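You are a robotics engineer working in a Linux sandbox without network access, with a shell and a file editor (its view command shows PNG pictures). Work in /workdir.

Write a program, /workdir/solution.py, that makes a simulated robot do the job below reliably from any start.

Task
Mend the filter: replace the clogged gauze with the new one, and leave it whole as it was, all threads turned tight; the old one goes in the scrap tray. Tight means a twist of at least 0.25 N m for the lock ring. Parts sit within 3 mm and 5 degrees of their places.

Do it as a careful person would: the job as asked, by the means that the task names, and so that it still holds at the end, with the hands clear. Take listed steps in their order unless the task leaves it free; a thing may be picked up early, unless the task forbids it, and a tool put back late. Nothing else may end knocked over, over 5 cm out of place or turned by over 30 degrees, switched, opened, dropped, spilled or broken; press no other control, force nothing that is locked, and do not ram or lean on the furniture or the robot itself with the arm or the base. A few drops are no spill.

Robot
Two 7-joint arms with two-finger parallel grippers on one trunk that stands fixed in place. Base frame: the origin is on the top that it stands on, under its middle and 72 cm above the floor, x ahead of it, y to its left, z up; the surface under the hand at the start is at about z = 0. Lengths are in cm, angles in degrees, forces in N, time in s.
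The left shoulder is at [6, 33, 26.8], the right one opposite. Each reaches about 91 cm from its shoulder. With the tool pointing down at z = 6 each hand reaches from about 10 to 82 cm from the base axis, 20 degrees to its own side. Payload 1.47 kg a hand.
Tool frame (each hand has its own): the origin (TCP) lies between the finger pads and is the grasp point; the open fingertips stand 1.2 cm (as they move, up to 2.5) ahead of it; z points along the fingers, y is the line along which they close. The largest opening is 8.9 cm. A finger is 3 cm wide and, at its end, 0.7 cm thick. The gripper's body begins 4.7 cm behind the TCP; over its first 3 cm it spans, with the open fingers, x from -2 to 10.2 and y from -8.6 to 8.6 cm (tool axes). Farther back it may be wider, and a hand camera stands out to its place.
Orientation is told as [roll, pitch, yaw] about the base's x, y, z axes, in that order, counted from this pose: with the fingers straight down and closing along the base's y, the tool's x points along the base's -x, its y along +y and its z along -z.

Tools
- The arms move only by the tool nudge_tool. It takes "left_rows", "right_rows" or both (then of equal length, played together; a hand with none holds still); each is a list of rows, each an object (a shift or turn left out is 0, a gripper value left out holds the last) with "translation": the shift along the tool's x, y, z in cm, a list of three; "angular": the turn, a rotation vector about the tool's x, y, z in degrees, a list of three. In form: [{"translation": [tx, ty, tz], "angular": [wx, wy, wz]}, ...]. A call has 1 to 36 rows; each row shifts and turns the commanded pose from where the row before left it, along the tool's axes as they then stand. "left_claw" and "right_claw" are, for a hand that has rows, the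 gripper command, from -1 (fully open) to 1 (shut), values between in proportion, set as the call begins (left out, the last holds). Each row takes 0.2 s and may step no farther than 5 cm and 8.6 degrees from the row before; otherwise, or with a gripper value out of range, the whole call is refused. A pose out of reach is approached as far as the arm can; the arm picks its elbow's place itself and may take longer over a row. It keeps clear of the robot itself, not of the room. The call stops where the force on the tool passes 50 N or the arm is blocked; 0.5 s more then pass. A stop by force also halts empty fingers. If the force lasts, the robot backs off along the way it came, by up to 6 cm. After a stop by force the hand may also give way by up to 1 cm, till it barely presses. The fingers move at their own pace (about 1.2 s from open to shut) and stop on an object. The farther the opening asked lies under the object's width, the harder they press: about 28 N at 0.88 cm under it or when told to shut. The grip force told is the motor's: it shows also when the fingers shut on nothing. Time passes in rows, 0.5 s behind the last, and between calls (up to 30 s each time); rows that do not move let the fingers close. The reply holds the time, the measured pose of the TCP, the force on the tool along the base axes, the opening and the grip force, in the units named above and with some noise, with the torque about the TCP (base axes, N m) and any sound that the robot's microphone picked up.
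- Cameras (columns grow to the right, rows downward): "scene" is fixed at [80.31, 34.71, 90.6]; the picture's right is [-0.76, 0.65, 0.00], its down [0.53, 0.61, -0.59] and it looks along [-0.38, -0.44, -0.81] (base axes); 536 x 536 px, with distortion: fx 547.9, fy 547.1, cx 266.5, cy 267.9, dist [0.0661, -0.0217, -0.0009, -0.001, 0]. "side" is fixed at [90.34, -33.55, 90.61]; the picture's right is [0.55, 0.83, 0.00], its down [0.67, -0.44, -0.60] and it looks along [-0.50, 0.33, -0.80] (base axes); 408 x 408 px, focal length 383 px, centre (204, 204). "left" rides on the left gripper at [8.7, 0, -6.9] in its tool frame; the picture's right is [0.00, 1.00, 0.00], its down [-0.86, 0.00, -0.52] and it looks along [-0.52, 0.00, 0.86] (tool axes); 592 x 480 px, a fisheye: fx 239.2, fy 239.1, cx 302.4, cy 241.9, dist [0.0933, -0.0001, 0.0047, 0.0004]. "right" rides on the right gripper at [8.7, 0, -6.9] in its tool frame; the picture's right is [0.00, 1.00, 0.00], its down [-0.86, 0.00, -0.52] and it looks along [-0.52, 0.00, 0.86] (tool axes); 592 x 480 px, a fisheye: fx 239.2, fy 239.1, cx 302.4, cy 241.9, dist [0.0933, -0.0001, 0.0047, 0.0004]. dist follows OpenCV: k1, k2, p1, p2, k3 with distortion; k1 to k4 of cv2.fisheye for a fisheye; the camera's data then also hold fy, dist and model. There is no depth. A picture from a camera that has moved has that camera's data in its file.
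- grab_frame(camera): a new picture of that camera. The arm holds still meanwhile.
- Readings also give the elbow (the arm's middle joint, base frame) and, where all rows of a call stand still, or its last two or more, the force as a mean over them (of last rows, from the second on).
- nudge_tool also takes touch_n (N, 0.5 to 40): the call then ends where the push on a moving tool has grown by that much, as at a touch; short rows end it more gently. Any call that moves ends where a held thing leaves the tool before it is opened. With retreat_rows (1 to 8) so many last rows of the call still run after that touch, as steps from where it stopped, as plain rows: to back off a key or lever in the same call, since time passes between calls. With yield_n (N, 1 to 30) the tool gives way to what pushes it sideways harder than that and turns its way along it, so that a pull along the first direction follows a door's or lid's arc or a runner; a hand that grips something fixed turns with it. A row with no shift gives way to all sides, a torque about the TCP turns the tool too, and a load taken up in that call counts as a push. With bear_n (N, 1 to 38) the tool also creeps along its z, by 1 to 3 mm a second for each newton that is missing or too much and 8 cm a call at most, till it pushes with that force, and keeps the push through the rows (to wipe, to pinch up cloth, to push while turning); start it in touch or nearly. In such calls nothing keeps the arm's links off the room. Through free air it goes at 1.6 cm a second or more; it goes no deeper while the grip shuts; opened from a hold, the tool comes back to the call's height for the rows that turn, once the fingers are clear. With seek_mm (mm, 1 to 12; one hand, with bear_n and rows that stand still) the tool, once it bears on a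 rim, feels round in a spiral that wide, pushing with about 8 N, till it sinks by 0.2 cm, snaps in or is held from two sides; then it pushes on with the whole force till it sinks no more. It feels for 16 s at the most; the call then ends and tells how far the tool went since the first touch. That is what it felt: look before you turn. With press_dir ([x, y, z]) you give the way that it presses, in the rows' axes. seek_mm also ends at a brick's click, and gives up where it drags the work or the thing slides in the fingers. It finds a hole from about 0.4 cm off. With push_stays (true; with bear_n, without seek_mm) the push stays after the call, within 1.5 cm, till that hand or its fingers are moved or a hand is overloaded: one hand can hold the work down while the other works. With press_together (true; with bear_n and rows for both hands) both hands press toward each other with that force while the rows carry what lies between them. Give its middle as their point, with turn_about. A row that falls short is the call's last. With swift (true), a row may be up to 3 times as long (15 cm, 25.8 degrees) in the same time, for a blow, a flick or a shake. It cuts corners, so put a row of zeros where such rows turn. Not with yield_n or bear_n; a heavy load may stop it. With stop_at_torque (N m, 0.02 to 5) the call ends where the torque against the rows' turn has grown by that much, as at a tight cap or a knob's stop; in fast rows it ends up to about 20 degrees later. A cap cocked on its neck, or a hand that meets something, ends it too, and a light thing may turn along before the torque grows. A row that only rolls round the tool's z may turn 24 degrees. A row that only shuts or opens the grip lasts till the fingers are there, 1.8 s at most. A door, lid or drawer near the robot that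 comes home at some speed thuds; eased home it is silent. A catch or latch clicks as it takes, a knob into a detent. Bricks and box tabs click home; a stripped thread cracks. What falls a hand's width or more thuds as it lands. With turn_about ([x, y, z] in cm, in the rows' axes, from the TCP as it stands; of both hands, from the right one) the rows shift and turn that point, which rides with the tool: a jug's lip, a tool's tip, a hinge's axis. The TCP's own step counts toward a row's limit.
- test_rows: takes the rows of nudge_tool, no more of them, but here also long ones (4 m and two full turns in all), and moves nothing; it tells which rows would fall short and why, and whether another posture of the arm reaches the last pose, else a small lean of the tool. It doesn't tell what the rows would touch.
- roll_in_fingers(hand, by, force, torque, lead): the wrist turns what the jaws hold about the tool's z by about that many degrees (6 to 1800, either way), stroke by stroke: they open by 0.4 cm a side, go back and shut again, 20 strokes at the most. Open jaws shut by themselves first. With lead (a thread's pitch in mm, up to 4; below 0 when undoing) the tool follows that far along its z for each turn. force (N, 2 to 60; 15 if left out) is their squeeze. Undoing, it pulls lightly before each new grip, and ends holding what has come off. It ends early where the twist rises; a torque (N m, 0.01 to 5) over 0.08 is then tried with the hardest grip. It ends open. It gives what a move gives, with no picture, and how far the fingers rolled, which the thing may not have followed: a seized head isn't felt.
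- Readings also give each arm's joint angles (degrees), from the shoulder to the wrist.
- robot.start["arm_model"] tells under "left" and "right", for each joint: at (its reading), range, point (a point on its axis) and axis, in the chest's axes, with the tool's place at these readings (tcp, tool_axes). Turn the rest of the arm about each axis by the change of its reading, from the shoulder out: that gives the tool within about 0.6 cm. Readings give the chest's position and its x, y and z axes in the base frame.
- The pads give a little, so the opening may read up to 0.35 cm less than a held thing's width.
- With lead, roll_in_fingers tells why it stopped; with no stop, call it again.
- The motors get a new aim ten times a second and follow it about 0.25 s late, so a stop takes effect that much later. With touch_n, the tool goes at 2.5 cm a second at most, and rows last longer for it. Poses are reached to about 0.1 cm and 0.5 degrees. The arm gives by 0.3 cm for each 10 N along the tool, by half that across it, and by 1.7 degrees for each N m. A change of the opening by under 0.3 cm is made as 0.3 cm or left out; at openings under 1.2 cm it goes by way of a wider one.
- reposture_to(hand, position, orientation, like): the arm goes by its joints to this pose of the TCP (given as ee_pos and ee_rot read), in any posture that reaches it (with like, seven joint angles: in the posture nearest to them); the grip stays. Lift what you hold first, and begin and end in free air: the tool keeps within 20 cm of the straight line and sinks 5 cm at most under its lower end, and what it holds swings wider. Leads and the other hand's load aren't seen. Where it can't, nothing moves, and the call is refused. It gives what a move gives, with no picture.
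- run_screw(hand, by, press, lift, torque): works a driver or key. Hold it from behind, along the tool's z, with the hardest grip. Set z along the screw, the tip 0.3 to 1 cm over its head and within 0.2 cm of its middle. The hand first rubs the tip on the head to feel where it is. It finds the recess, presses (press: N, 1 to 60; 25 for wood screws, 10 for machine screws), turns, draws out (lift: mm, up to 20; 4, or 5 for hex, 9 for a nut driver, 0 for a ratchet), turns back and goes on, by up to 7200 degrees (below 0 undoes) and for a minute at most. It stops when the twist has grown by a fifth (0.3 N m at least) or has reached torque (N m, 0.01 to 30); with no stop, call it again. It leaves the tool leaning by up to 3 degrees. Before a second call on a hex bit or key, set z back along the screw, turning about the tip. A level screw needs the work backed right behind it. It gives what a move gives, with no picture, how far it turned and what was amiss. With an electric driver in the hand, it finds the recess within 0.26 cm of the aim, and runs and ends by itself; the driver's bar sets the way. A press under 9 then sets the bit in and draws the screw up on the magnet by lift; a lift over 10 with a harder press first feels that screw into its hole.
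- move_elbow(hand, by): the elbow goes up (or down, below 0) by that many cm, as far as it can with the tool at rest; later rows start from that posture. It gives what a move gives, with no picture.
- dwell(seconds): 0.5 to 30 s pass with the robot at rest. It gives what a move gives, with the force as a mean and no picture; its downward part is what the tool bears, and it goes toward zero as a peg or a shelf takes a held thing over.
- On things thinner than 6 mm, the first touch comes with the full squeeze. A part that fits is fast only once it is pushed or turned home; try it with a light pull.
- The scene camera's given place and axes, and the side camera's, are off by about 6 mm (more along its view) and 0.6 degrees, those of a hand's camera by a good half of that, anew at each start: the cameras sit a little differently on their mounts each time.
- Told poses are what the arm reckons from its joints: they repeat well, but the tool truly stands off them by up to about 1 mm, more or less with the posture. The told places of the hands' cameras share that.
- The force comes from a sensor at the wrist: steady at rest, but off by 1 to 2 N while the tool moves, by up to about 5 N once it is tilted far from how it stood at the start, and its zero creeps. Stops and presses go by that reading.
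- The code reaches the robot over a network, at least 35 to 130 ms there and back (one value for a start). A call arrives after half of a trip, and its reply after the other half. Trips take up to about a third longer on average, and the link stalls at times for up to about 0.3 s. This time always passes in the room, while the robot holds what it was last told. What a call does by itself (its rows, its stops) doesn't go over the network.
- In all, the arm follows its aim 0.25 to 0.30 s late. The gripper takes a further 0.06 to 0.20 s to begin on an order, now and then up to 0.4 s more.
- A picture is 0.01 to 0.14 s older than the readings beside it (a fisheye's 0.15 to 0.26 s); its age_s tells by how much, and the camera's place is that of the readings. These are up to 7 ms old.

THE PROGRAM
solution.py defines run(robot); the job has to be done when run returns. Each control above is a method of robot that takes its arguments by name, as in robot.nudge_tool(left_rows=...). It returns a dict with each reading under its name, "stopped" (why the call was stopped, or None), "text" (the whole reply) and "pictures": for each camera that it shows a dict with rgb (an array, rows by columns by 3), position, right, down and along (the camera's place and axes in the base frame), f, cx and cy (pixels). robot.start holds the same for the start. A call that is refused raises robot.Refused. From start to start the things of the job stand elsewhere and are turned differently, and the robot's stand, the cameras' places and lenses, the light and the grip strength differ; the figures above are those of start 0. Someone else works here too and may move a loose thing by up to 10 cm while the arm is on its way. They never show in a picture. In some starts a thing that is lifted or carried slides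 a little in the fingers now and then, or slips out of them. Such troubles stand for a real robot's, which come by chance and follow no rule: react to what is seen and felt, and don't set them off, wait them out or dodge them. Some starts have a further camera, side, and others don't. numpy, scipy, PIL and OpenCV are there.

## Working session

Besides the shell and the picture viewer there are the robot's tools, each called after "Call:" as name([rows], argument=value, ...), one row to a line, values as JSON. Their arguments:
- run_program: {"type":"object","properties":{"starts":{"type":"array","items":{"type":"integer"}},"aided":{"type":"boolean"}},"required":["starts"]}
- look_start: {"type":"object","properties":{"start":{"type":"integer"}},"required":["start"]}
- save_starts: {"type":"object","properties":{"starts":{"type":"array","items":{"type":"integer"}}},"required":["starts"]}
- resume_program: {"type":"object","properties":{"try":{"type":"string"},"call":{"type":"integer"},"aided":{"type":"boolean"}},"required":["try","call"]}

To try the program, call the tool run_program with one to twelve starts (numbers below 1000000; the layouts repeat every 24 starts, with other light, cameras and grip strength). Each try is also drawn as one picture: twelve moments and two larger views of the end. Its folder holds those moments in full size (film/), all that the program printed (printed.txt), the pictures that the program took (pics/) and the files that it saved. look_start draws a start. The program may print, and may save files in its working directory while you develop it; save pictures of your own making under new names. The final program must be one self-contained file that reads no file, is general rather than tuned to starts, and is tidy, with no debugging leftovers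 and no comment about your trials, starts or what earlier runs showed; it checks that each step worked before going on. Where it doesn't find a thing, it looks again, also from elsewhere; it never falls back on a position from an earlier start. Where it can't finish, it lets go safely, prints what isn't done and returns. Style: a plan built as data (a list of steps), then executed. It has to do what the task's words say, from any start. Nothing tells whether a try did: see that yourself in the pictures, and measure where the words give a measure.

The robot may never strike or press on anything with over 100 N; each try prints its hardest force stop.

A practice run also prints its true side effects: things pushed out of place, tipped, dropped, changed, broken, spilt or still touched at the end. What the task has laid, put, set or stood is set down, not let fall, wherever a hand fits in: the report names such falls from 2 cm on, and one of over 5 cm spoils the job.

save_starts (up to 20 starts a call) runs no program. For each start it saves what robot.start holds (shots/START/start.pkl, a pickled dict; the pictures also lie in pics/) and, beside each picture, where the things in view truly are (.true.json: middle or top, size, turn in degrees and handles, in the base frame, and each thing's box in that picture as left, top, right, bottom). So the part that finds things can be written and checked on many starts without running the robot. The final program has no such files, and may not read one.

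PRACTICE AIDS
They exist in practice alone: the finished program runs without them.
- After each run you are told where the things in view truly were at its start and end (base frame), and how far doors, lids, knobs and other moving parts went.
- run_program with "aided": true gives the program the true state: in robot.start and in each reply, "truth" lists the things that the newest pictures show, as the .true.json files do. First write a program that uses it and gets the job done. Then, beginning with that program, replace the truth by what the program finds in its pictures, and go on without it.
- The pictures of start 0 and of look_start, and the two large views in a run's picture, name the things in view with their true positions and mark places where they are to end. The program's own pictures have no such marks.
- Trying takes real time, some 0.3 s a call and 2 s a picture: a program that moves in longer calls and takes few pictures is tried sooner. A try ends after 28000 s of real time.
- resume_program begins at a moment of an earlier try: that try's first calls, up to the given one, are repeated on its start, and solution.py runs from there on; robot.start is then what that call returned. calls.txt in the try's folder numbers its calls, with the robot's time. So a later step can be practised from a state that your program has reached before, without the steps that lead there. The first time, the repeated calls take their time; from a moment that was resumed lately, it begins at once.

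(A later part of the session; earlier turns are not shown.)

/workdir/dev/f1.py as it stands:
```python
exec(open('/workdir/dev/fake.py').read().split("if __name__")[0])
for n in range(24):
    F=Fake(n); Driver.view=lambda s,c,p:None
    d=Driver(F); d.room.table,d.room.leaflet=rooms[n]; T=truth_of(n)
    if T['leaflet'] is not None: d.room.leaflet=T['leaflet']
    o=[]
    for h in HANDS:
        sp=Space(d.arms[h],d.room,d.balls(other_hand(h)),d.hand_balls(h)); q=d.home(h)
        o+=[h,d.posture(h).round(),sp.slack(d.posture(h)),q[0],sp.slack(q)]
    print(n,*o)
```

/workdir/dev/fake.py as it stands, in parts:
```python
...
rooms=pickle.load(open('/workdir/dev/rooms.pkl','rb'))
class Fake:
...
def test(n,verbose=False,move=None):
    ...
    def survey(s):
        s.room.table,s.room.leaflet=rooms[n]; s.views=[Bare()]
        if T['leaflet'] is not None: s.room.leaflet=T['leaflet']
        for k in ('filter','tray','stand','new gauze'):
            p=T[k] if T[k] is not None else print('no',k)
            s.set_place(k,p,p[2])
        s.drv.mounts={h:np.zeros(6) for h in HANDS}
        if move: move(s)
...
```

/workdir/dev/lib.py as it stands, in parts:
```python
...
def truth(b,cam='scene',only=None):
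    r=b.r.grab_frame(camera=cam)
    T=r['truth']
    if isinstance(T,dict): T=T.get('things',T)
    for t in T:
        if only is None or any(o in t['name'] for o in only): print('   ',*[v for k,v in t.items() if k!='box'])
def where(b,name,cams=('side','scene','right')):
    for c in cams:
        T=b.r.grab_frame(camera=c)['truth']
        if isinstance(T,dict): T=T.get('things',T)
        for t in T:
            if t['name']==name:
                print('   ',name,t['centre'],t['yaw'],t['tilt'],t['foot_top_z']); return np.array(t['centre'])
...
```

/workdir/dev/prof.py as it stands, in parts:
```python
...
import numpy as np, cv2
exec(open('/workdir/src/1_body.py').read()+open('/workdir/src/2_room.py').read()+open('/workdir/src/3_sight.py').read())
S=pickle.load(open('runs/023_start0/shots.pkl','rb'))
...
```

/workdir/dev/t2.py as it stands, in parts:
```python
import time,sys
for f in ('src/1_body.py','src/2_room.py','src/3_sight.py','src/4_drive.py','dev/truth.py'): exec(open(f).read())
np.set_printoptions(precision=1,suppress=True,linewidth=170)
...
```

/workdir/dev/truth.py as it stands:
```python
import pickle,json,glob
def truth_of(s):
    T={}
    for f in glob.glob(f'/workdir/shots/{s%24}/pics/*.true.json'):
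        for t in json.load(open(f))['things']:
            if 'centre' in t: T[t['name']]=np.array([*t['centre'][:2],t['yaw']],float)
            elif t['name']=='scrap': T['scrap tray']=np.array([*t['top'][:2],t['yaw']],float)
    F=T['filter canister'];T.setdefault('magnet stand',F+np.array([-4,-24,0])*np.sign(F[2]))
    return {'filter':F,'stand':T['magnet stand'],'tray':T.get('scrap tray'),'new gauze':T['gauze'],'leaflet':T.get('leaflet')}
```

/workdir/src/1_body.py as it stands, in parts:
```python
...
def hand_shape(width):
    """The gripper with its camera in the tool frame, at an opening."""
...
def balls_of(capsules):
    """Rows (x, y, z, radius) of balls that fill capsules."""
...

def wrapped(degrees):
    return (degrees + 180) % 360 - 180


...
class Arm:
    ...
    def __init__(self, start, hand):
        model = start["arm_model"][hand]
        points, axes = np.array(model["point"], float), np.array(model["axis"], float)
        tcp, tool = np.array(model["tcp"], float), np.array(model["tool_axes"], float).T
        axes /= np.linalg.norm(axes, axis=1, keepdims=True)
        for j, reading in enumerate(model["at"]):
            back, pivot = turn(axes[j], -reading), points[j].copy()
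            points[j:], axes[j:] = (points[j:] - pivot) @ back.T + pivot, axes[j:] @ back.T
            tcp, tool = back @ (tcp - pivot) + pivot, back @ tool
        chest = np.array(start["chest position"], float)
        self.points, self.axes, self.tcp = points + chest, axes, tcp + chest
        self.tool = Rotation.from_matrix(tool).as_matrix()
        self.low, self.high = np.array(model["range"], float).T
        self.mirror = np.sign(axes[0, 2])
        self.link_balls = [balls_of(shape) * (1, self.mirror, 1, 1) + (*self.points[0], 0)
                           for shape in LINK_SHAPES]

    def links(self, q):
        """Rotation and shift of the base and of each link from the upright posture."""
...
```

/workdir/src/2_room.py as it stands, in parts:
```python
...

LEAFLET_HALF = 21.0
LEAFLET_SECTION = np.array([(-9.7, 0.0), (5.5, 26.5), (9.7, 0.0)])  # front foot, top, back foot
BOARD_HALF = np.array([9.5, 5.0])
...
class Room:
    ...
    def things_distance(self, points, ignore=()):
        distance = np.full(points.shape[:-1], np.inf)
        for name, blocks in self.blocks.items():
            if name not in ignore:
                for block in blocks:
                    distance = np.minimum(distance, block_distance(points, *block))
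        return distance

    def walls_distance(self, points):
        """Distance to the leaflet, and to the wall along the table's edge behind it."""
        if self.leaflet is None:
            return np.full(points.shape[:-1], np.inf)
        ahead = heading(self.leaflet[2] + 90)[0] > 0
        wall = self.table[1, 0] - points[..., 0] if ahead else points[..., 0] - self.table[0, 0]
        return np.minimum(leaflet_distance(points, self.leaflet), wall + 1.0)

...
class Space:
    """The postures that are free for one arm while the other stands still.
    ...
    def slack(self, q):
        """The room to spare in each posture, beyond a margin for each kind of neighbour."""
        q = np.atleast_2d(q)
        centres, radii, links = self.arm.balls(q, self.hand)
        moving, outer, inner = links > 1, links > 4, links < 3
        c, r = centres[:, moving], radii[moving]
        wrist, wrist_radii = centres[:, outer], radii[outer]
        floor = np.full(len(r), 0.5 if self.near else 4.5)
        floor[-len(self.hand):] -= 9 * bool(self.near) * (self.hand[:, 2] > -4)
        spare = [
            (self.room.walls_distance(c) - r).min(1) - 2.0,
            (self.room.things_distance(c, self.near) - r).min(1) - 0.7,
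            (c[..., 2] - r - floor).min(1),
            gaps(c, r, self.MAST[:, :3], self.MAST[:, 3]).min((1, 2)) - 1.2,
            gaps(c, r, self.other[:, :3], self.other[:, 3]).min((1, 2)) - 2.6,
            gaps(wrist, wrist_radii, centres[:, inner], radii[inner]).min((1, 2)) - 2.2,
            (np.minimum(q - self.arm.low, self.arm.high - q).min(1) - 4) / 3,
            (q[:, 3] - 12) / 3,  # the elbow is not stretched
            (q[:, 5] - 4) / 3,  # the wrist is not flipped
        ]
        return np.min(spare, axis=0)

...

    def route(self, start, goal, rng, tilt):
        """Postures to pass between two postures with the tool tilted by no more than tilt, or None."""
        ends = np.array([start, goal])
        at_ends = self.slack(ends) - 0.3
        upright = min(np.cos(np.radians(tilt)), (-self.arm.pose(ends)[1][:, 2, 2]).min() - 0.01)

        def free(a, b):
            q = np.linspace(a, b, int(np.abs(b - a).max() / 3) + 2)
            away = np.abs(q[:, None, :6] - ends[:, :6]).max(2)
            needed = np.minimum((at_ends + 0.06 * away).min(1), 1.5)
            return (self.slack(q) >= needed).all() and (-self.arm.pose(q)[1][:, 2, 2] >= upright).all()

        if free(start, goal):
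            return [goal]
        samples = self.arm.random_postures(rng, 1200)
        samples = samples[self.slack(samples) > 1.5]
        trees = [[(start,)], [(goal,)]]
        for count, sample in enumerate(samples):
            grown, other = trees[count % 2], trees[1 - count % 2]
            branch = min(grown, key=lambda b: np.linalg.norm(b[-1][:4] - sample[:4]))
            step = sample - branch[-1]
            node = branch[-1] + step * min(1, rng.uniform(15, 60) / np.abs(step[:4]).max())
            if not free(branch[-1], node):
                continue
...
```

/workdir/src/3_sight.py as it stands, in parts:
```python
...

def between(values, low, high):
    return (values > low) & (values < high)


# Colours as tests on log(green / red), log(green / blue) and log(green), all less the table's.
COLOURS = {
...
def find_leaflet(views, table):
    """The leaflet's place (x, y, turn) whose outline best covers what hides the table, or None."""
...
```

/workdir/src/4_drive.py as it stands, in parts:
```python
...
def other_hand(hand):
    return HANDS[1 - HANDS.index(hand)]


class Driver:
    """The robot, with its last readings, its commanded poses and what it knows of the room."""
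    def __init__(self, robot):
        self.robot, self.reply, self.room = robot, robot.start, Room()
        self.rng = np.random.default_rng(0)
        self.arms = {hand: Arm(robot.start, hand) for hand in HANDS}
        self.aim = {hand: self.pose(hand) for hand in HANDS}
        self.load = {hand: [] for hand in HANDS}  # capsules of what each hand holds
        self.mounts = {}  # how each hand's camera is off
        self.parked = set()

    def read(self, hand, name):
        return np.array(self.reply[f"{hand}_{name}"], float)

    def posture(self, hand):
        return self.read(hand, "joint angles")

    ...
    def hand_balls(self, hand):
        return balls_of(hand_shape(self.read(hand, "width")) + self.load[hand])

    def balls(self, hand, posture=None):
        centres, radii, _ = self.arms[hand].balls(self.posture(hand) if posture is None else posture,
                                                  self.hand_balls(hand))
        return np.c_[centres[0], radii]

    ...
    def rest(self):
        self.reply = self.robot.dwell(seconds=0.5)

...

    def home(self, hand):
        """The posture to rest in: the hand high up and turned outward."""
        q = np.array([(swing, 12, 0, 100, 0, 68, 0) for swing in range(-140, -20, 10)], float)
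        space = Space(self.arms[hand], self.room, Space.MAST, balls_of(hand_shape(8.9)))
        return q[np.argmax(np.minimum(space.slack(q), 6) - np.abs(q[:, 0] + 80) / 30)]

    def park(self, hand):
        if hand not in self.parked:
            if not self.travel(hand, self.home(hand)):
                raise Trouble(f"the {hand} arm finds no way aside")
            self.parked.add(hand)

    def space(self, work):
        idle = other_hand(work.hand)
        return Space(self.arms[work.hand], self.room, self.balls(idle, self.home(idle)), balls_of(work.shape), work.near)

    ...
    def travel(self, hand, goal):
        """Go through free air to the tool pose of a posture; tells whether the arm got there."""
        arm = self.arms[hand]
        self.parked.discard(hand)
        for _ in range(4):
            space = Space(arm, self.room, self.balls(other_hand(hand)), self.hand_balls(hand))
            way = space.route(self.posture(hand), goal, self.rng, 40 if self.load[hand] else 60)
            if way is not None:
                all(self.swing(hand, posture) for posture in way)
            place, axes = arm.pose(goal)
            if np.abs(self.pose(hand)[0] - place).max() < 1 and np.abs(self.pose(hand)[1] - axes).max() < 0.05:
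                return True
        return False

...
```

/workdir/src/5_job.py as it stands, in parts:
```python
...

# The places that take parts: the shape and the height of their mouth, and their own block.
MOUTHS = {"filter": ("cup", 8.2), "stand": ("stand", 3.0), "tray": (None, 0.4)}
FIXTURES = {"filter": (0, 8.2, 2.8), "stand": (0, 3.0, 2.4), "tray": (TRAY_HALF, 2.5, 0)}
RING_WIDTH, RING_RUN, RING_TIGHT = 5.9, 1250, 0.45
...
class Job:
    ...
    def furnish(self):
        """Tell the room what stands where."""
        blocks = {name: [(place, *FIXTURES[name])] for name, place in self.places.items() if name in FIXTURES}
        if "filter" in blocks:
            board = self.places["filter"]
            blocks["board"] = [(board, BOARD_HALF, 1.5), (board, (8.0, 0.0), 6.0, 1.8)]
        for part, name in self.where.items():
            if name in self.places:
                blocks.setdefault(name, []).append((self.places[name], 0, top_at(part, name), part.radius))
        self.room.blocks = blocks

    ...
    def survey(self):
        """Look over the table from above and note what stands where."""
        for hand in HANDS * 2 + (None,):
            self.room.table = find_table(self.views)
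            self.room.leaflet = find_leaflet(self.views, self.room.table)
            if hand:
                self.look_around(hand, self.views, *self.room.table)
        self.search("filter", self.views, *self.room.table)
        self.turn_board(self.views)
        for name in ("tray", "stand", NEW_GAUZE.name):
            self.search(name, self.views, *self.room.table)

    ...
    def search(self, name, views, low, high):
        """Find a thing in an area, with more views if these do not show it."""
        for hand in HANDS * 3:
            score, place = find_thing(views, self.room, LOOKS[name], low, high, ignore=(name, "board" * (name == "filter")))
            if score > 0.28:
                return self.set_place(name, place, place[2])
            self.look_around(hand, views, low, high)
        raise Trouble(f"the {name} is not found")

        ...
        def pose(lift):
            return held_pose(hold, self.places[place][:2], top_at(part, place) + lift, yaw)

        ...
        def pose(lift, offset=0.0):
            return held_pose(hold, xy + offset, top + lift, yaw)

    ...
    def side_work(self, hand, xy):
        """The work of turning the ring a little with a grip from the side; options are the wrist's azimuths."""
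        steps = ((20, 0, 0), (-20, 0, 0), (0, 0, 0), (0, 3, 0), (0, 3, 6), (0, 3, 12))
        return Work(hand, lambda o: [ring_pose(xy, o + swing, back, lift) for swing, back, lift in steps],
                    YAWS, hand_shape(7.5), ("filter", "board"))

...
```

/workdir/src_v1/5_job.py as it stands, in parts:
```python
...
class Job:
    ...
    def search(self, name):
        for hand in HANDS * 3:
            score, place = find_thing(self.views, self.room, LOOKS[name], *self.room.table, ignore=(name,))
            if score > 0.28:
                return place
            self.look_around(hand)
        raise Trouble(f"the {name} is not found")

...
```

```bash
cd /workdir; python3 - <<'EOF'
import pickle,numpy as np
exec(open('dev/truth.py').read())
np.set_printoptions(precision=1,suppress=True,linewidth=200)
r=pickle.load(open('dev/rooms.pkl','rb'))
for n in range(24):
    T=truth_of(n); print(n,r[n][0].ravel(),r[n][1],T['leaflet'],'F',T['filter'],'S',T['stand'],'T',T['tray'],'G',T['new gauze'])
EOF
grep -h survey runs/024_start*/printed.txt | cut -c1-200
```

```text
0 [-10. -80.  61.  49.] [ 19.6   4.6 101.1] [ 20.    4.4 100. ] F [ 41. -15.  90.] S [ 37. -39.  90.] T [ 45.6  16.  111. ] G [  50.5  -20.4 -143. ]
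1 [ -9. -79.  63.  50.] [ 35.5 -24.4 278. ] [ 35.1 -24.2 -83. ] F [  9. -15. -90.] S [ 13.   9. -90.] T [ 15.5 -47.1 -90. ] G [  1.8  22.9 109. ]
2 [-13. -80.  60.  50.] [20.4  0.9 95. ] [20.9  0.8 95. ] F [ 41. -15.  90.] S [ 37. -39.  90.] T [ 42.7  12.5 117. ] G [ 39.8 -47.  -76. ]
3 [-29. -80.  42.  49.] [-16.6  -7.8  88.1] None F [ 21. -15.  90.] S [ 17. -39.  90.] T [16.9 11.7 94. ] G [ 30.5 -31.3  86. ]
4 [-13. -39.  41.  88.] None None F [21. 25. 90.] S [17.  1. 90.] T [21.6 52.  83. ] G [ 34.3   9.5 -62. ]
5 [-10.  -81.   61.7  48. ] [ 36.  -27.1 259.2] [  35.7  -26.4 -101. ] F [  9. -15. -90.] S [ 13.   9. -90.] T [  5.8 -49.8 -96. ] G [ 16.5 -10.2  75. ]
6 [ -4.  -79.8  61.   49. ] [17.8  4.6 91.4] [18.6  4.2 92. ] F [ 41. -15.  90.] S [ 37. -39.  90.] T [ 38.6  12.6 112. ] G [ 33.1 -25.9 -55. ]
7 [-35. -53.  35.  74.] [-21.4  19.1  81.5] None F [16. 10. 90.] S [ 12. -14.  90.] T [ 21.5  33.7 104. ] G [ 13.3  -3.6 -60. ]
8 [-10. -80.  62.  50.] [ 32.5 -29.3 278.6] [ 32.6 -29.2 -82. ] F [  9. -15. -90.] S [ 13.   9. -90.] T [  5.8 -52.8 -73. ] G [   9.    19.6 -135. ]
9 [-10. -79.  62.  49.] [19.9 -1.4 82.3] [20.1 -1.4 85. ] F [ 41. -15.  90.] S [ 37. -39.  90.] T [ 45.8   9.1 100. ] G [ 42.5 -46.1 109. ]
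10 [-12. -80.  61.  49.] [22.7  8.  90.1] [23.   7.6 90. ] F [ 41. -15.  90.] S [ 37. -39.  90.] T [43.2 11.5 62. ] G [ 39.  -29.1 138. ]
11 [-11. -70.  60.  60.] [23.7 26.8 95.5] [23.8 26.8 94. ] F [41. -5. 90.] S [ 37. -29.  90.] T [47.5 28.9 92. ] G [ 37.  -37.7  18. ]
12 [-36.  -44.4  36.   84. ] [-17.   30.2  77.2] None F [16. 20. 90.] S [12. -4. 90.] T [18.4 45.7 72. ] G [ 21.   -4.9 -67. ]
13 [-27.5 -44.   35.   84. ] [-16.2  35.4 111.3] None F [16. 20. 90.] S [12. -4. 90.] T [12.4 51.6 92. ] G [ 14.5   4.4 113. ]
14 [-41. -51.  31.  79.] [-23.9  24.7  71.6] None F [11. 15. 90.] S [ 7. -9. 90.] T [ 9.1 50.  60. ] G [  21.9  -28.6 -142. ]
15 [ -9. -79.  63.  50.] [ 31.9 -49.  276.5] [ 31.8 -48.2 -84. ] F [  9. -15. -90.] S [ 13.   9. -90.] T [   2.2  -51.1 -114. ] G [6.2 5.7 1. ]
16 [ -1. -78.  61.  51.] [ 19.3   1.5 102.8] [ 19.9   1.2 103. ] F [ 41. -15.  90.] S [ 37. -39.  90.] T [43.5  9.3 94. ] G [ 54.  -56.5 173. ]
17 [-10. -49.  64.  83.] [ 39.3  -0.5 252.9] [  38.3   -2.2 -107. ] F [  9.  15. -90.] S [ 13.  39. -90.] T [   2.7  -16.7 -125. ] G [ 4.2 49.7 86. ]
18 [-11. -69.  60.  61.] [22.4 24.2 88. ] [23.  23.9 88. ] F [41. -5. 90.] S [ 37. -29.  90.] T [50.3 32.  85. ] G [ 34.2 -22.5  -5. ]
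19 [ -9. -80.  62.  48.] [ 32.2 -32.7 283.2] [ 31.9 -32.4 -77. ] F [  9. -15. -90.] S [ 13.   9. -90.] T [   4.6  -48.8 -118. ] G [ 1.7  8.6 93. ]
20 [-41. -54.  30.  74.] [-18.6  36.   91.2] None F [11. 10. 90.] S [  7. -14.  90.] T [11.2 49.  96. ] G [ 22.1  -3.3 -66. ]
21 [-46. -51.  26.  78.] [-25.   25.7  89.1] None F [ 6. 15. 90.] S [ 2. -9. 90.] T [  1.  50. 103.] G [  3.4 -16.8  86. ]
22 [-36. -43.  35.  85.] [-14.4  36.6  90.4] None F [16. 20. 90.] S [12. -4. 90.] T [20.8 41.4 97. ] G [ 30.    4.1 -32. ]
23 [-37. -45.  35.  84.] [-13.9  28.8  90.8] None F [16. 20. 90.] S [12. -4. 90.] T [17.4 47.1 72. ] G [24.4 -0.1 -1. ]
```

View /workdir/start0/pics/000_scene.png

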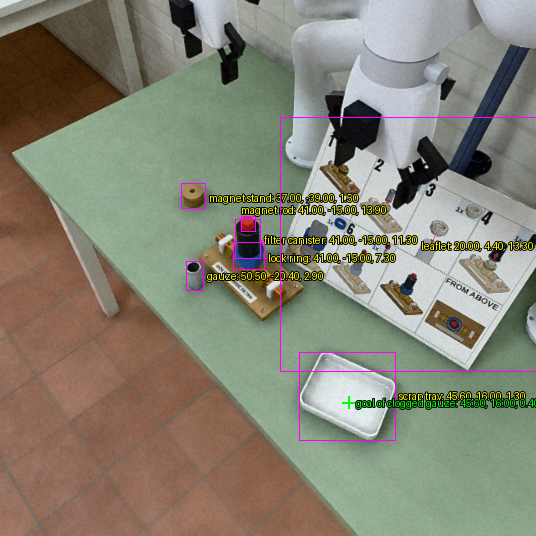

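```bash
cd /workdir; python3 - <<'EOF'
p='src/2_room.py'; s=open(p).read()
s=s.replace("(self.room.walls_distance(c) - r).min(1) - 2.0,","(self.room.walls_distance(c) - r - np.where(links[moving] > 2, 2.0, 0.5)).min(1),")
s=s.replace('''        wall = self.table[1, 0] - points[..., 0] if ahead else points[..., 0] - self.table[0, 0]
''','''        back, front = self.table[:, 0]
        wall = front - points[..., 0] if ahead else points[..., 0] - min(back, front - TABLE_DEPTH)
''')
s=s.replace("LEAFLET_HALF = 21.0\n","TABLE_DEPTH = 70.0\nLEAFLET_HALF = 21.0\n")
s=s.replace('''    def route(self, start, goal, rng, tilt):
        """Postures to pass between two postures with the tool tilted by no more than tilt, or None."""''','''    def route(self, start, goal, rng, tilt, spare):
        """Postures to pass between two postures with slack to spare and no more than a tilt of the tool, or None."""''')
s=s.replace("needed = np.minimum((at_ends + 0.06 * away).min(1), 1.5)","needed = np.minimum((at_ends + 0.06 * away).min(1), spare)")
s=s.replace("samples = samples[self.slack(samples) > 1.5]","samples = samples[self.slack(samples) > spare]")
open(p,'w').write(s)
p='src/4_drive.py'; s=open(p).read()
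s=s.replace('''        for _ in range(4):
            space = Space(arm''','''        for spare in (1.5, 1.5, 0.8, 0.3):
            space = Space(arm''')
s=s.replace("40 if self.load[hand] else 60)","40 if self.load[hand] else 60, spare)")
open(p,'w').write(s)
EOF
python3 dev/f1.py | head -20; timeout 550 python3 dev/fake.py 0
```

```text
0 left [  34.  -10.    4.   94.    1.   95. -142.] [3.6] -90.0 [3.3] right [  57.  -53.  -32.  129.  -25.   99. -147.] [-1.5] -80.0 [6.5]
1 left [  42.    3.    6.   90.   -0.   88. -132.] [6.6] -80.0 [17.1] right [-59. -31.  22. 116.  11.  93. 141.] [10.1] -80.0 [17.]
2 left [  35.    2.   11.   82.   -0.   95. -134.] [7.4] -90.0 [6.1] right [-66. -24.  33. 112.  13.  89. 145.] [4.8] -80.0 [6.2]
3 left [  41.    8.   11.   84.   -2.   88. -128.] [14.3] -80.0 [17.] right [-59. -29.  21. 122.  10.  85. 139.] [10.7] -80.0 [17.]
4 left [-46. -40.  13. 115.   9. 104. 146.] [8.3] -80.0 [17.1] right [  51.   -3.    5.   98.    0.   86. -124.] [15.6] -80.0 [17.1]
5 left [  43.    3.    6.  100.   -0.   77. -132.] [3.] -80.0 [17.] right [-53. -41.  16. 120.  10.  99. 141.] [10.] -80.0 [17.]
6 left [  28.   -4.   14.   91.    1.   93. -138.] [4.1] -90.0 [2.3] right [  61.  -44.  -24.  126.  -16.   95. -138.] [-0.1] -70.0 [7.7]
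7 left [-51. -38.  18. 122.  11.  94. 144.] [9.] -80.0 [17.] right [  50.   -5.    4.   96.    0.   88. -125.] [15.2] -80.0 [17.]
8 left [  44.    7.    7.   90.   -1.   84. -129.] [4.1] -80.0 [17.1] right [-71. -26.  41. 108.  16.  92. 147.] [8.] -80.0 [16.3]
9 left [  27.    8.   13.   86.   -2.   86. -140.] [8.] -80.0 [6.5] right [-10. -19. -10. 114.  -3.  85. 162.] [1.2] -80.0 [4.2]
10 left [  42.  -16.    6.  111.    2.   86. -133.] [6.1] -30.0 [2.1] right [  60.  -50.  -21.  120.  -16.  107. -139.] [1.7] -80.0 [8.5]
11 left [  38.  -16.   -2.  114.   -1.   83. -144.] [5.2] -30.0 [2.9] right [  75.  -42.  -41.  122.  -26.   93. -139.] [3.4] -80.0 [7.5]
12 left [-40. -27.   9. 112.   4.  94. 149.] [7.3] -80.0 [17.] right [  50.   -6.    4.   99.    0.   87. -126.] [15.] -80.0 [17.]
13 left [-51. -41.  20. 129.  13.  90. 145.] [8.7] -80.0 [17.1] right [  41.    2.    6.   92.   -0.   86. -133.] [12.7] -80.0 [17.1]
14 left [-51. -28.  13. 112.   6.  95. 141.] [9.9] -80.0 [17.] right [  41.    3.    7.   93.   -0.   84. -132.] [13.] -80.0 [17.1]
15 left [  41.   -5.   12.   95.    1.   90. -126.] [14.9] -80.0 [17.] right [-51. -39.  26. 128.  16.  88. 150.] [2.8] -80.0 [13.9]
16 left [  33.   -7.    8.  112.    1.   75. -139.] [4.4] -80.0 [5.5] right [-55. -44.  25. 117.  18. 103. 147.] [-1.6] -70.0 [6.2]
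17 left [-42. -34.   9. 123.   5.  90. 146.] [8.5] -80.0 [17.1] right [  70.  -37.  -49.  114.  -27.   92. -154.] [5.8] -80.0 [17.]
18 left [  50.  -16.  -13.  100.   -4.   95. -142.] [4.8] -30.0 [2.2] right [  68.  -32.  -28.  117.  -14.   92. -136.] [3.5] -80.0 [7.5]
19 left [  41.    3.    7.  100.   -0.   77. -131.] [3.8] -80.0 [17.1] right [-78. -17.  41.  96.  11.  97. 144.] [9.1] -80.0 [15.]
STEP look over the table
STEP learn how the hand cameras sit
STEP put the magnet rod in its stand
Trouble with the step 'put the magnet rod in its stand': the left arm finds no way aside.
STEP put the magnet rod in its stand
Trouble with the step 'put the magnet rod in its stand': the left arm finds no way aside.
STEP put the magnet rod in its stand
Trouble with the step 'put the magnet rod in its stand': the left arm finds no way aside.
STEP put the magnet rod in its stand
Trouble with the step 'put the magnet rod in its stand': the left arm finds no way aside.
Not done: put the magnet rod in its stand; break the lock ring loose; run the lock ring off; set the canister and ring aside; set the flow baffle aside; put the clogged gauze in the scrap tray; fit the new gauze; fit the flow baffle; fit the canister and ring; run the lock ring on; tighten the lock ring; fit the magnet rod; take the hands away.
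0 | | | | | | swings 0 24s
```

```bash
cd /workdir; cat > dev/f2.py <<'EOF'
exec(open('/workdir/dev/fake.py').read().split("if __name__")[0])
n=0
F=Fake(n); Driver.view=lambda s,c,p:None
d=Driver(F); d.room.table,d.room.leaflet=rooms[n]; T=truth_of(n)
d.room.leaflet=T['leaflet']
h='left'
sp=Space(d.arms[h],d.room,d.balls(other_hand(h)),d.hand_balls(h)); q=d.home(h)
for p in np.linspace(d.posture(h),q,14):
    c,r,l=d.arms[h].balls(p,d.hand_balls(h)); w=d.room.walls_distance(c[0])-r; w[l<2]=99
    print(p.round(),sp.slack(p),w.min(),l[w.argmin()],c[0][w.argmin()],(d.room.things_distance(c[0])-r).min(), -d.arms[h].pose(p)[1][0,2,2])
EOF
python3 dev/f2.py
```

```text
[  34.  -10.    4.   94.    1.   95. -142.] [3.6] 4.100869410888564 2 [ 2.  27.  26.8] inf 0.9999998662077868
[  24.   -8.    4.   95.    1.   93. -131.] [2.4] 2.942491847295501 2 [ 3.1 26.4 26.8] inf 0.9999979909812612
[  14.   -6.    4.   95.    1.   91. -120.] [1.3] 1.7632676684188535 2 [ 4.2 26.  26.8] inf 0.999993538159711
[   5.   -5.    3.   96.    1.   89. -109.] [0.1] 0.5914556005387945 2 [ 5.4 25.8 26.8] inf 0.9999881278300894
[ -4.  -3.   3.  96.   0.  87. -99.] [-1.] -0.5244422317650663 2 [ 6.6 25.8 26.8] inf 0.9999830414943364
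[-14.  -1.   3.  96.   0.  85. -88.] [-2.] -1.4904001037162784 2 [ 7.8 26.  26.8] inf 0.9999792217840923
[-24.   0.   2.  97.   0.  83. -77.] [-2.6] -2.123637344744265 2 [ 8.9 26.4 26.8] inf 0.999977274975844
[-33.   2.   2.  97.   0.  81. -66.] [-2.7] -2.1783158647898975 2 [ 9.9 27.  26.8] inf 0.9999774762382179
[-42.   4.   2.  98.   0.  78. -55.] [-2.1] -1.6229320038001367 2 [10.9 27.7 26.8] inf 0.9999797775266109
[-52.   5.   1.  98.   0.  76. -44.] [-1.2] -0.7161637255900635 2 [11.7 28.6 26.8] inf 0.9999838180245962
[-62.   7.   1.  99.   0.  74. -33.] [-0.2] 0.3483267360739264 2 [12.3 29.6 26.8] inf 0.9999889370166142
[-71.   9.   1.  99.   0.  72. -22.] [1.] 1.4867255370053316 2 [12.8 30.7 26.8] inf 0.999994189062467
[-80.  10.   0. 100.   0.  70. -11.] [2.2] 2.6528596604419974 2 [13.1 31.8 26.8] inf 0.9999983613310989
[-90.  12.   0. 100.   0.  68.   0.] [3.3] 3.817401507338345 2 [13.2 33.  26.8] inf 0.999999992939164
```

```bash
cd /workdir; python3 - <<'EOF'
p='src/1_body.py'; s=open(p).read()
s=s.replace('''        self.mirror = np.sign(axes[0, 2])
''','''        self.fence = (-180.0, 180.0)  # how far the room lets the first joint turn
        self.mirror = np.sign(axes[0, 2])
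''')
open(p,'w').write(s)
p='src/2_room.py'; s=open(p).read()
s=s.replace('''            (q[:, 3] - 12) / 3,''','''            np.where(between(q[:, 0], *self.arm.fence), np.inf, -9),
            (q[:, 3] - 12) / 3,''')
open(p,'w').write(s)
p='src/3_sight.py'; s=open(p).read()
s=s.replace('''def between(values, low, high):
    return (values > low) & (values < high)


''','')
open(p,'w').write(s)
p='src/1_body.py'; s=open(p).read()
s=s.replace('''def wrapped(degrees):''','''def between(values, low, high):
    return (values > low) & (values < high)


def wrapped(degrees):''')
open(p,'w').write(s)
p='src/4_drive.py'; s=open(p).read()
a=s.index("    def home(self, hand):"); b=s.index("    def park(self, hand):")
s=s[:a]+'''    def fit_in(self):
        """Find how far each shoulder can turn before it meets the leaflet, and where each arm can rest."""
        resting = np.array([(first, 15, third, 100, 0, 65, 0)
                            for first in range(-140, 100, 10) for third in range(-120, 1, 15)], float)
        for hand, arm in self.arms.items():
            now, swings = self.posture(hand)[0], np.arange(-180.0, 181.0, 2.0)
            centres, radii, links = arm.balls(np.outer(swings, np.eye(7)[0]), self.hand_balls(hand))
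            clearance = (self.room.walls_distance(centres) - radii)[:, links == 2].min(1)
            blocked = swings[clearance < min(0.3, np.interp(now, swings, clearance) - 0.3)]
            arm.fence = blocked[blocked < now].max(initial=-180), blocked[blocked > now].min(initial=180)
            slack = Space(arm, self.room, Space.MAST, balls_of(hand_shape(8.9))).slack(resting)
            outward = -np.abs(resting[:, 0] + resting[:, 2] + 80) / 30
            self.homes[hand] = resting[np.argmax(np.minimum(slack, 4) + outward + resting[:, 2] / 100)]

'''+s[b:]
s=s.replace("self.home(hand)","self.homes[hand]").replace("self.home(idle)","self.homes[idle]")
s=s.replace('''        self.parked = set()
''','''        self.homes, self.parked = {}, set()
''')
open(p,'w').write(s)
p='src/5_job.py'; s=open(p).read()
s=s.replace('''            self.room.leaflet = find_leaflet(self.views, self.room.table)
''','''            self.room.leaflet = find_leaflet(self.views, self.room.table)
            self.drv.fit_in()
''')
open(p,'w').write(s)
p='dev/fake.py'; s=open(p).read()
s=s.replace("        for k in ('filter',","        s.drv.fit_in()\n        if verbose: print(s.drv.homes,[a.fence for a in s.drv.arms.values()])\n        for k in ('filter',")
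open(p,'w').write(s)
EOF
timeout 550 python3 dev/fake.py 0
```

```text
STEP look over the table
{'left': array([  40.,   15., -120.,  100.,    0.,   65.,    0.]), 'right': array([-80.,  15.,   0., 100.,   0.,  65.,   0.])} [(np.float64(2.0), np.float64(180.0)), (np.float64(-180.0), np.float64(180.0))]
STEP learn how the hand cameras sit
STEP put the magnet rod in its stand
   took right ('filter',) 0.0 3.5 [  29.  -13.   -3.  125.   -1.   68. -153.]
   took right ('stand',) -120.0 2.6 [-47. -31.  32. 154.  20.  55. -90.]
put magnet rod [0. 0.] short -0.5
   took right ('stand',) -120.0 2.6 [-46. -30.  31. 154.  19.  54. -90.]
STEP break the lock ring loose
   took right ('filter', 'board') -45.0 3.2 [   6.   12.   -3.  112.   32.   90. -142.]
twist [0.2 0.2 0.2]
STEP run the lock ring off
   took right ('filter', 'board') -150.0 4.5 [ 34. -15.  -7. 130.  -2.  65.  -1.]
stroke 300 10.2 None [  35.   -3.   -8.  143.   -1.   40. -152.]
stroke 300 10.2 None [  28.   -3.   -1.  143.   -0.   40. -153.]
stroke 300 10.2 None [  21.   -3.    6.  143.    0.   40. -153.]
stroke 300 10.2 None [  14.   -3.   13.  143.    1.   40. -154.]
stroke 300 10.2 None [   7.   -3.   21.  143.    2.   40. -154.]
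STEP set the canister and ring aside
Trouble with the step 'set the canister and ring aside': the left arm has no room to work.
STEP run the lock ring off
   took left ('filter', 'board') 120.0 3.6 [ 65.  25. -15.  83.   6.  73. -10.]
stroke 300 10.2 None [ 87.  39. -42.  94.  30.  58. 126.]
stroke 300 10.2 None [ 89.  40. -44.  94.  32.  59. 125.]
stroke 300 10.2 None [ 90.  41. -46.  94.  33.  60. 124.]
stroke 300 10.2 None [ 92.  42. -49.  94.  35.  61. 123.]
stroke 300 10.2 None [ 93.  43. -51.  93.  37.  61. 122.]
STEP set the canister and ring aside
Trouble with the step 'set the canister and ring aside': the left arm has no room to work.
STEP run the lock ring off
   took left ('filter', 'board') 120.0 3.6 [ 65.  25. -15.  83.   6.  73. -10.]
stroke 300 10.2 None [ 87.  39. -42.  94.  30.  58. 126.]
stroke 300 10.2 None [ 89.  40. -44.  94.  32.  59. 125.]
stroke 300 10.2 None [ 90.  41. -46.  94.  33.  60. 124.]
stroke 300 10.2 None [ 92.  42. -49.  94.  35.  61. 123.]
stroke 300 10.2 None [ 93.  43. -51.  93.  37.  61. 122.]
STEP set the canister and ring aside
Trouble with the step 'set the canister and ring aside': the left arm has no room to work.
STEP run the lock ring off
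   took left ('filter', 'board') 120.0 3.6 [ 65.  25. -15.  83.   6.  73. -10.]
stroke 300 10.2 None [ 87.  39. -42.  94.  30.  58. 126.]
stroke 300 10.2 None [ 89.  40. -44.  94.  32.  59. 125.]
stroke 300 10.2 None [ 90.  41. -46.  94.  33.  60. 124.]
stroke 300 10.2 None [ 92.  42. -49.  94.  35.  61. 123.]
stroke 300 10.2 None [ 93.  43. -51.  93.  37.  61. 122.]
STEP set the canister and ring aside
Trouble with the step 'set the canister and ring aside': the left arm has no room to work.
Not done: set the canister and ring aside; set the flow baffle aside; put the clogged gauze in the scrap tray; fit the new gauze; fit the flow baffle; fit the canister and ring; run the lock ring on; tighten the lock ring; fit the magnet rod; take the hands away.
0 | | | r3.5 r2.6* r2.6* | r3.2 | r4.5 | | l3.6 | | l3.6 | | l3.6 | swings 19 11s
```

```bash
cd /workdir; python3 - <<'EOF'
p='src/5_job.py'; s=open(p).read()
s=s.replace('''# The places that take parts: the shape and the height of their mouth, and their own block.''','''# The places that take parts: the shape and the height of their mouth, and the blocks that they fill.''')
s=s.replace('''FIXTURES = {"filter": (0, 8.2, 2.8), "stand": (0, 3.0, 2.4), "tray": (TRAY_HALF, 2.5, 0)}''','''FIXTURES = {"filter": [(0, 8.2, 2.8), (BOARD_HALF, 1.5), ((8.0, 0.0), 6.0, 1.8)],
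            "stand": [(0, 3.0, 2.4)], "tray": [(TRAY_HALF, 2.5)]}''')
s=s.replace('''        blocks = {name: [(place, *FIXTURES[name])] for name, place in self.places.items() if name in FIXTURES}
        if "filter" in blocks:
            board = self.places["filter"]
            blocks["board"] = [(board, BOARD_HALF, 1.5), (board, (8.0, 0.0), 6.0, 1.8)]
''','''        blocks = {name: [(place, *block) for block in FIXTURES[name]]
                  for name, place in self.places.items() if name in FIXTURES}
''')
s=s.replace('''ignore=(name, "board" * (name == "filter")))''','''ignore=(name,))''')
s=s.replace('("filter", "board")','("filter",)')
open(p,'w').write(s)
EOF
(timeout 570 python3 dev/fake.py 0 1 2 3 4 5 6 7 8 9 10 11 > /tmp/a.txt 2>&1 &  timeout 570 python3 dev/fake.py 12 13 14 15 16 17 18 19 20 21 22 23 > /tmp/b.txt 2>&1; wait); cat /tmp/a.txt /tmp/b.txt | cut -c1-330
```

```text
The filter is mended.
0 | | | r4.2 r2.6* r2.6* | r3.2 | r4.5 | r4.5 r4.1 r4.1 | r4.6 r3.1 r3.1 | r4.9 r5.8 r5.7 | r2.0 r3.1 r2.9 | r4.3 r2.7 r2.6 | r3.4 r4.4 r4.4 | r4.5 | r2.8 | r2.6* r4.1 r4.1 | swings 47 12s
The filter is mended.
1 | | | r2.5 r4.2 r4.2 | l2.2 | l2.7 | l3.0 l3.0 l3.0 | l2.5 l5.1 l5.1 | L20 r4.2 r2.4* r2.3 | L45 l1.2* l3.7 l3.7 | l3.2 l2.5 l2.5 | l3.0 l2.5 l2.5 | l2.7 | l2.2 | l2.5* l3.1 l3.1 | swings 80 17s
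The filter is mended.
2 | | | r7.1 r3.0 r3.0 | r3.1 | r5.5 | r5.3 r4.4 r4.4 | r5.7 r3.1 r3.1 | r5.8 r7.9 r7.9 | r3.7 r7.6 r7.6 | r3.5 r5.7 r5.6 | r3.9 r3.7 r3.6 | r5.5 | r3.1 | r3.6 r7.1 r7.1 | swings 49 16s
The filter is mended.
3 | | | L-25 r10.7 r1.6 r1.5 | r3.5* | l3.2 | l2.6 l3.9 l3.9 | l4.5 l3.2 l3.2 | l4.6 l2.4* l2.4* | l3.6 l4.5 l4.5 | l3.2 l4.5 l4.5 | l3.9 l2.6 l2.6 | l3.2 | l8.4 | L-25 r1.6 r10.7 r10.7 | swings 63 15s
The filter is mended.
4 | | | l2.6 l4.1 l4.1 | l3.0* | l0.2* l0.2* l0.2* l0.2* l0.2* l0.2* l0.2* l0.2* l0.2* l0.2* l0.2* | l1.4* l2.8 l2.8 | l2.1* l2.9 l2.9 | l1.2* l2.6* l2.5* | l6.0 l1.2* l1.2* | l2.9 l2.1* l2.2* | l2.8 l1.4* l1.4* | l0.2* l0.2* l0.2* l0.2* l0.2* l0.2* l0.2* l0.2* l0.2* l0.2* | l3.0* | l3.9 l2.6 l2.5 | swings 79 14s
The filter is mended.
5 | | | r2.5 r2.8 r2.8 | l2.2 | l2.7 | l3.0 l3.7 l3.7 | l2.5 l2.6 l2.5 | L20 r4.2 r1.9 r2.3 | r0.1 r0.9* r0.9* | l2.6 l2.5 l2.5 | l3.7 l2.5 l2.5 | l2.7 | l2.8 | l2.5* l3.1 l3.1 | swings 89 18s
The filter is mended.
6 | | | r3.2 r2.7* r2.5* | r5.2 | r3.7 | r3.5 r4.1 r4.1 | r3.6 r3.9 r3.9 | r3.9 r4.4 r4.5 | L20 r0.8 r4.2 r4.3 | r5.0 r3.7 r3.6 | r4.1 r3.4 r3.4 | r3.7 | r3.1 | r2.5* r3.1 r3.1 | swings 46 14s
The filter is mended.
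7 | | | l5.2 l4.1 l4.1 | l3.7 | l2.6 | l3.7 l4.6 l4.6 | l4.2 l3.3 l3.3 | L20 l4.5 l1.2 l1.2 | L-25 l0.8 l6.6 l6.6 | l3.3 l4.2 l4.2 | l4.7 l3.7 l3.7 | l2.6 | l3.7 | l2.9 l5.2 l5.2 | swings 53 13s
The filter is mended.
8 | | | r2.5 r4.2 r4.2 | l1.7 | l2.7 | l3.0 l3.1 l3.1 | l2.5 l2.6* l2.5* | L20 r4.2 r3.0 r3.1 | L20 r1.3* r4.2 r4.2 | l2.6* l2.5 l2.5 | l3.1 l2.5 l2.5 | l2.7 | l1.7 | l2.5* l3.1 l3.1 | swings 88 16s
Trouble with the step 'take the hands away': the right arm finds no way aside.
Trouble with the step 'take the hands away': the right arm finds no way aside.
Trouble with the step 'take the hands away': the right arm finds no way aside.
Trouble with the step 'take the hands away': the right arm finds no way aside.
Not done: take the hands away.
9 | | | r2.8 r2.6*** r2.6*** | r3.5 | r4.7 | r4.4 r3.8 r3.8 | r4.6 r2.5 r2.5 | r3.0 r5.9 r6.0 | r2.9 r3.0 r2.9 | r2.5 r2.7 r2.6 | r3.0 r4.4 r4.4 | r4.7 | r3.1 | r2.8*** r4.1 r4.1 | | | | swings 48 39s
The filter is mended.
10 | | | r5.9 r2.6 r2.7 | r5.0 | r5.1 | r5.3 r4.9 r4.9 | r6.6 r3.7 r3.7 | r5.1 r6.7 r6.7 | r2.1 r6.9 r6.9 | r3.7 r4.7 r4.6 | r4.5 r2.8 r2.6 | r5.1 | r2.9 | r2.6 r6.1 r6.1 | swings 42 16s
   !! unreachable left [41.3 -8.9 17.2] [ 64.1  67.6 -19.2  26.8  -7.4 125.2 143.1]
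The filter is mended.
11 | | | l7.1 l3.4 l3.4 | l5.0 | l4.6 | l6.7 l3.7 l3.7 | l6.8 l3.3 l3.3 | l6.8 l7.3 l7.3 | r2.5 r7.2 r7.4 | r3.3 r6.5 r6.5 | r2.7 r3.5 r3.5 | r4.2 | r2.8 | l5.2 l7.1 l7.1 | swings 53 16s
The filter is mended.
12 | | | l2.4* l1.1 l1.1 | l2.3 | r-0.3 r-0.3 r-0.3 r-0.3 r-0.3 r-0.3 r-0.3 r-0.3 r-0.3 r-0.3 r-0.3 r-0.3 r-0.3 r-0.3 r-0.3 r-0.3 r-0.3 r-0.3 r-0.3 r-0.3 r-0.3 | L20 l3.1 l3.1 l3.1 | l1.8* l2.7 l2.7 | L20 l2.5 l2.4 l2.5 | L20 l4.2 l2.5 l2.5 | l3.3 l1.8* l1.9* | L20 l3.1 l3.1 l3.1 | r-0.3 r-0.3 r-0.3 r-0.3 r-0.3 r-0.3 r-0.3 r-0.3
The filter is mended.
13 | | | l2.3* l1.1 l1.1 | l2.3 | r-0.3 r-0.3 r-0.3 r-0.3 r-0.3 r-0.3 r-0.3 r-0.3 r-0.3 r-0.3 r-0.3 r-0.3 r-0.3 r-0.3 r-0.3 r-0.3 r-0.3 r-0.3 r-0.3 r-0.3 r-0.3 | L20 l3.1 l2.6 l2.6 | l1.8* l4.4 l4.4 | L20 l2.4 l3.2 l3.2 | L20 l1.9 l2.4 l2.4 | l4.8 l1.8* l1.8* | L20 l2.6 l3.1 l3.1 | r-0.3 r-0.3 r-0.3 r-0.3 r-0.3 r-0.3 r-0.3 r-0.3
The filter is mended.
14 | | | l2.4 l1.9 l1.9 | l2.3 | r2.5 | r3.3 r2.9 r2.9 | r3.7 r5.2 r5.2 | L20 l2.9 l2.3 l2.3 | L20 r2.0 r3.4 r3.4 | r3.9 r2.7 r2.7 | r3.1 r3.3 r3.3 | r2.5 | r2.7 | l1.7 l2.4 l2.4 | swings 74 16s
The filter is mended.
15 | | | r2.5 r3.5 r3.5 | r2.8* | l2.7 | l3.0 l6.2 l6.2 | l2.5 l5.1 l5.1 | L20 r4.2 r2.8 r2.8 | L20 r-0.4 r2.8 r2.8 l2.5 l2.6 l2.6 | l5.1 l2.5 l2.5 | l5.6 l2.5 l2.5 | l2.7 | l2.8 | l2.5* l2.5 l2.5 | swings 91 19s
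Trouble with the step 'put the magnet rod in its stand': the left arm finds no way aside.
Trouble with the step 'put the magnet rod in its stand': the left arm finds no way aside.
Trouble with the step 'put the magnet rod in its stand': the left arm finds no way aside.
Trouble with the step 'put the magnet rod in its stand': the left arm finds no way aside.
Not done: put the magnet rod in its stand; break the lock ring loose; run the lock ring off; set the canister and ring aside; set the flow baffle aside; put the clogged gauze in the scrap tray; fit the new gauze; fit the flow baffle; fit the canister and ring; run the lock ring on; tighten the lock ring; fit the magnet rod; take
16 | | | | | | swings 0 22s
The filter is mended.
17 | | | L55 l4.9 l0.8** l0.8** | l2.8* | r2.7 | r3.1 r2.8 r2.8 | r3.1 r3.2 r3.2 | l1.4* l3.2 l3.2 | L20 l2.0 l4.2 l4.2 | r3.2 r3.1 r3.1 | r2.8 r3.1 r3.1 | r2.7 | r2.8* | L55 l0.8** l4.9 l5.1 | swings 90 17s
   !! unreachable left [41.3 -8.9 17.2] [ 64.3  67.2 -19.5  27.6  -7.1 124.8 143.1]
The filter is mended.
18 | | | l7.1 l3.1 l3.1 | l4.4 | l4.6 | l6.7 l4.6 l4.6 | l6.8 l3.3 l3.3 | l6.8 l6.0 l6.0 | l2.3 l7.1 l7.1 | l2.7 l7.1 l7.1 | l3.9 l7.1 l7.1 | l4.6 | l5.1 | l4.5 l7.1 l7.1 | swings 45 12s
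The filter is mended.
19 | | | r2.5 r4.2 r4.2 | r1.1** | l2.7 | l3.0 l3.4 l3.4 | l2.5 l2.5 l2.5 | L20 r4.2 r2.2* r2.2* | L-25 r0.5* r5.3 r5.3 | l2.5 l2.5 l2.5 | l5.3 l2.5 l2.5 | l2.7 | l0.5 | l2.5* l3.1 l3.1 | swings 83 17s
The filter is mended.
20 | | | l4.5 l4.7 l4.7 | l1.9 | r2.6 | r3.5 r3.1 r3.1 | r3.8 r2.1 r2.1 | L20 l3.5 l2.4 l2.4 | l3.4 l2.3 l2.3 | r2.1 r6.1 r6.1 | r2.8 r3.7 r3.7 | r2.6 | r1.9 | l4.0 l4.5 l4.5 | swings 84 13s
The filter is mended.
21 | | | r4.5 r1.0 r1.0 | r2.0* | r1.6** | r2.6 r2.9 r2.9 | r2.6 r3.1 r3.1 | L20 l3.4 l2.4 l2.5 | l2.0 l1.3* l1.5* | r3.1 r2.6 r2.6 | r2.9 r2.6 r2.6 | r1.6** | l1.6 | L-25 l1.2 l6.4 l6.3 | swings 106 34s
The filter is mended.
22 | | | l2.3 l1.1 l1.1 | l2.3 | r-0.3 r-0.3 r-0.3 r-0.3 r-0.3 r-0.3 r-0.3 r-0.3 r-0.3 r-0.3 r-0.3 r-0.3 r-0.3 r-0.3 r-0.3 r-0.3 r-0.3 r-0.3 r-0.3 r-0.3 r-0.3 | L20 l3.1 l3.1 l3.1 | l1.8* l4.4 l4.4 | L20 l2.4 l2.0 l2.0 | L20 l5.0 l2.4 l2.5 | l6.6 l1.8* l1.9* | L20 l3.1 l3.1 l3.1 | r-0.3 r-0.3 r-0.3 r-0.3 r-0.3 r-0.3 r-0.3 r-0.3 
The filter is mended.
23 | | | l2.3* l1.1 l1.1 | l2.3 | r-0.3 r-0.3 r-0.3 r-0.3 r-0.3 r-0.3 r-0.3 r-0.3 r-0.3 r-0.3 r-0.3 r-0.3 r-0.3 r-0.3 r-0.3 r-0.3 r-0.3 r-0.3 r-0.3 r-0.3 r-0.3 | L20 l3.1 l3.5 l3.5 | l1.8* l2.5 l2.5 | L20 l2.4 l2.9 l2.7 | L20 l5.4 l2.4 l2.5 | l2.6 l1.8* l1.8* | L20 l3.6 l3.1 l3.1 | r-0.3 r-0.3 r-0.3 r-0.3 r-0.3 r-0.3 r-0.3 r-0.3
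```

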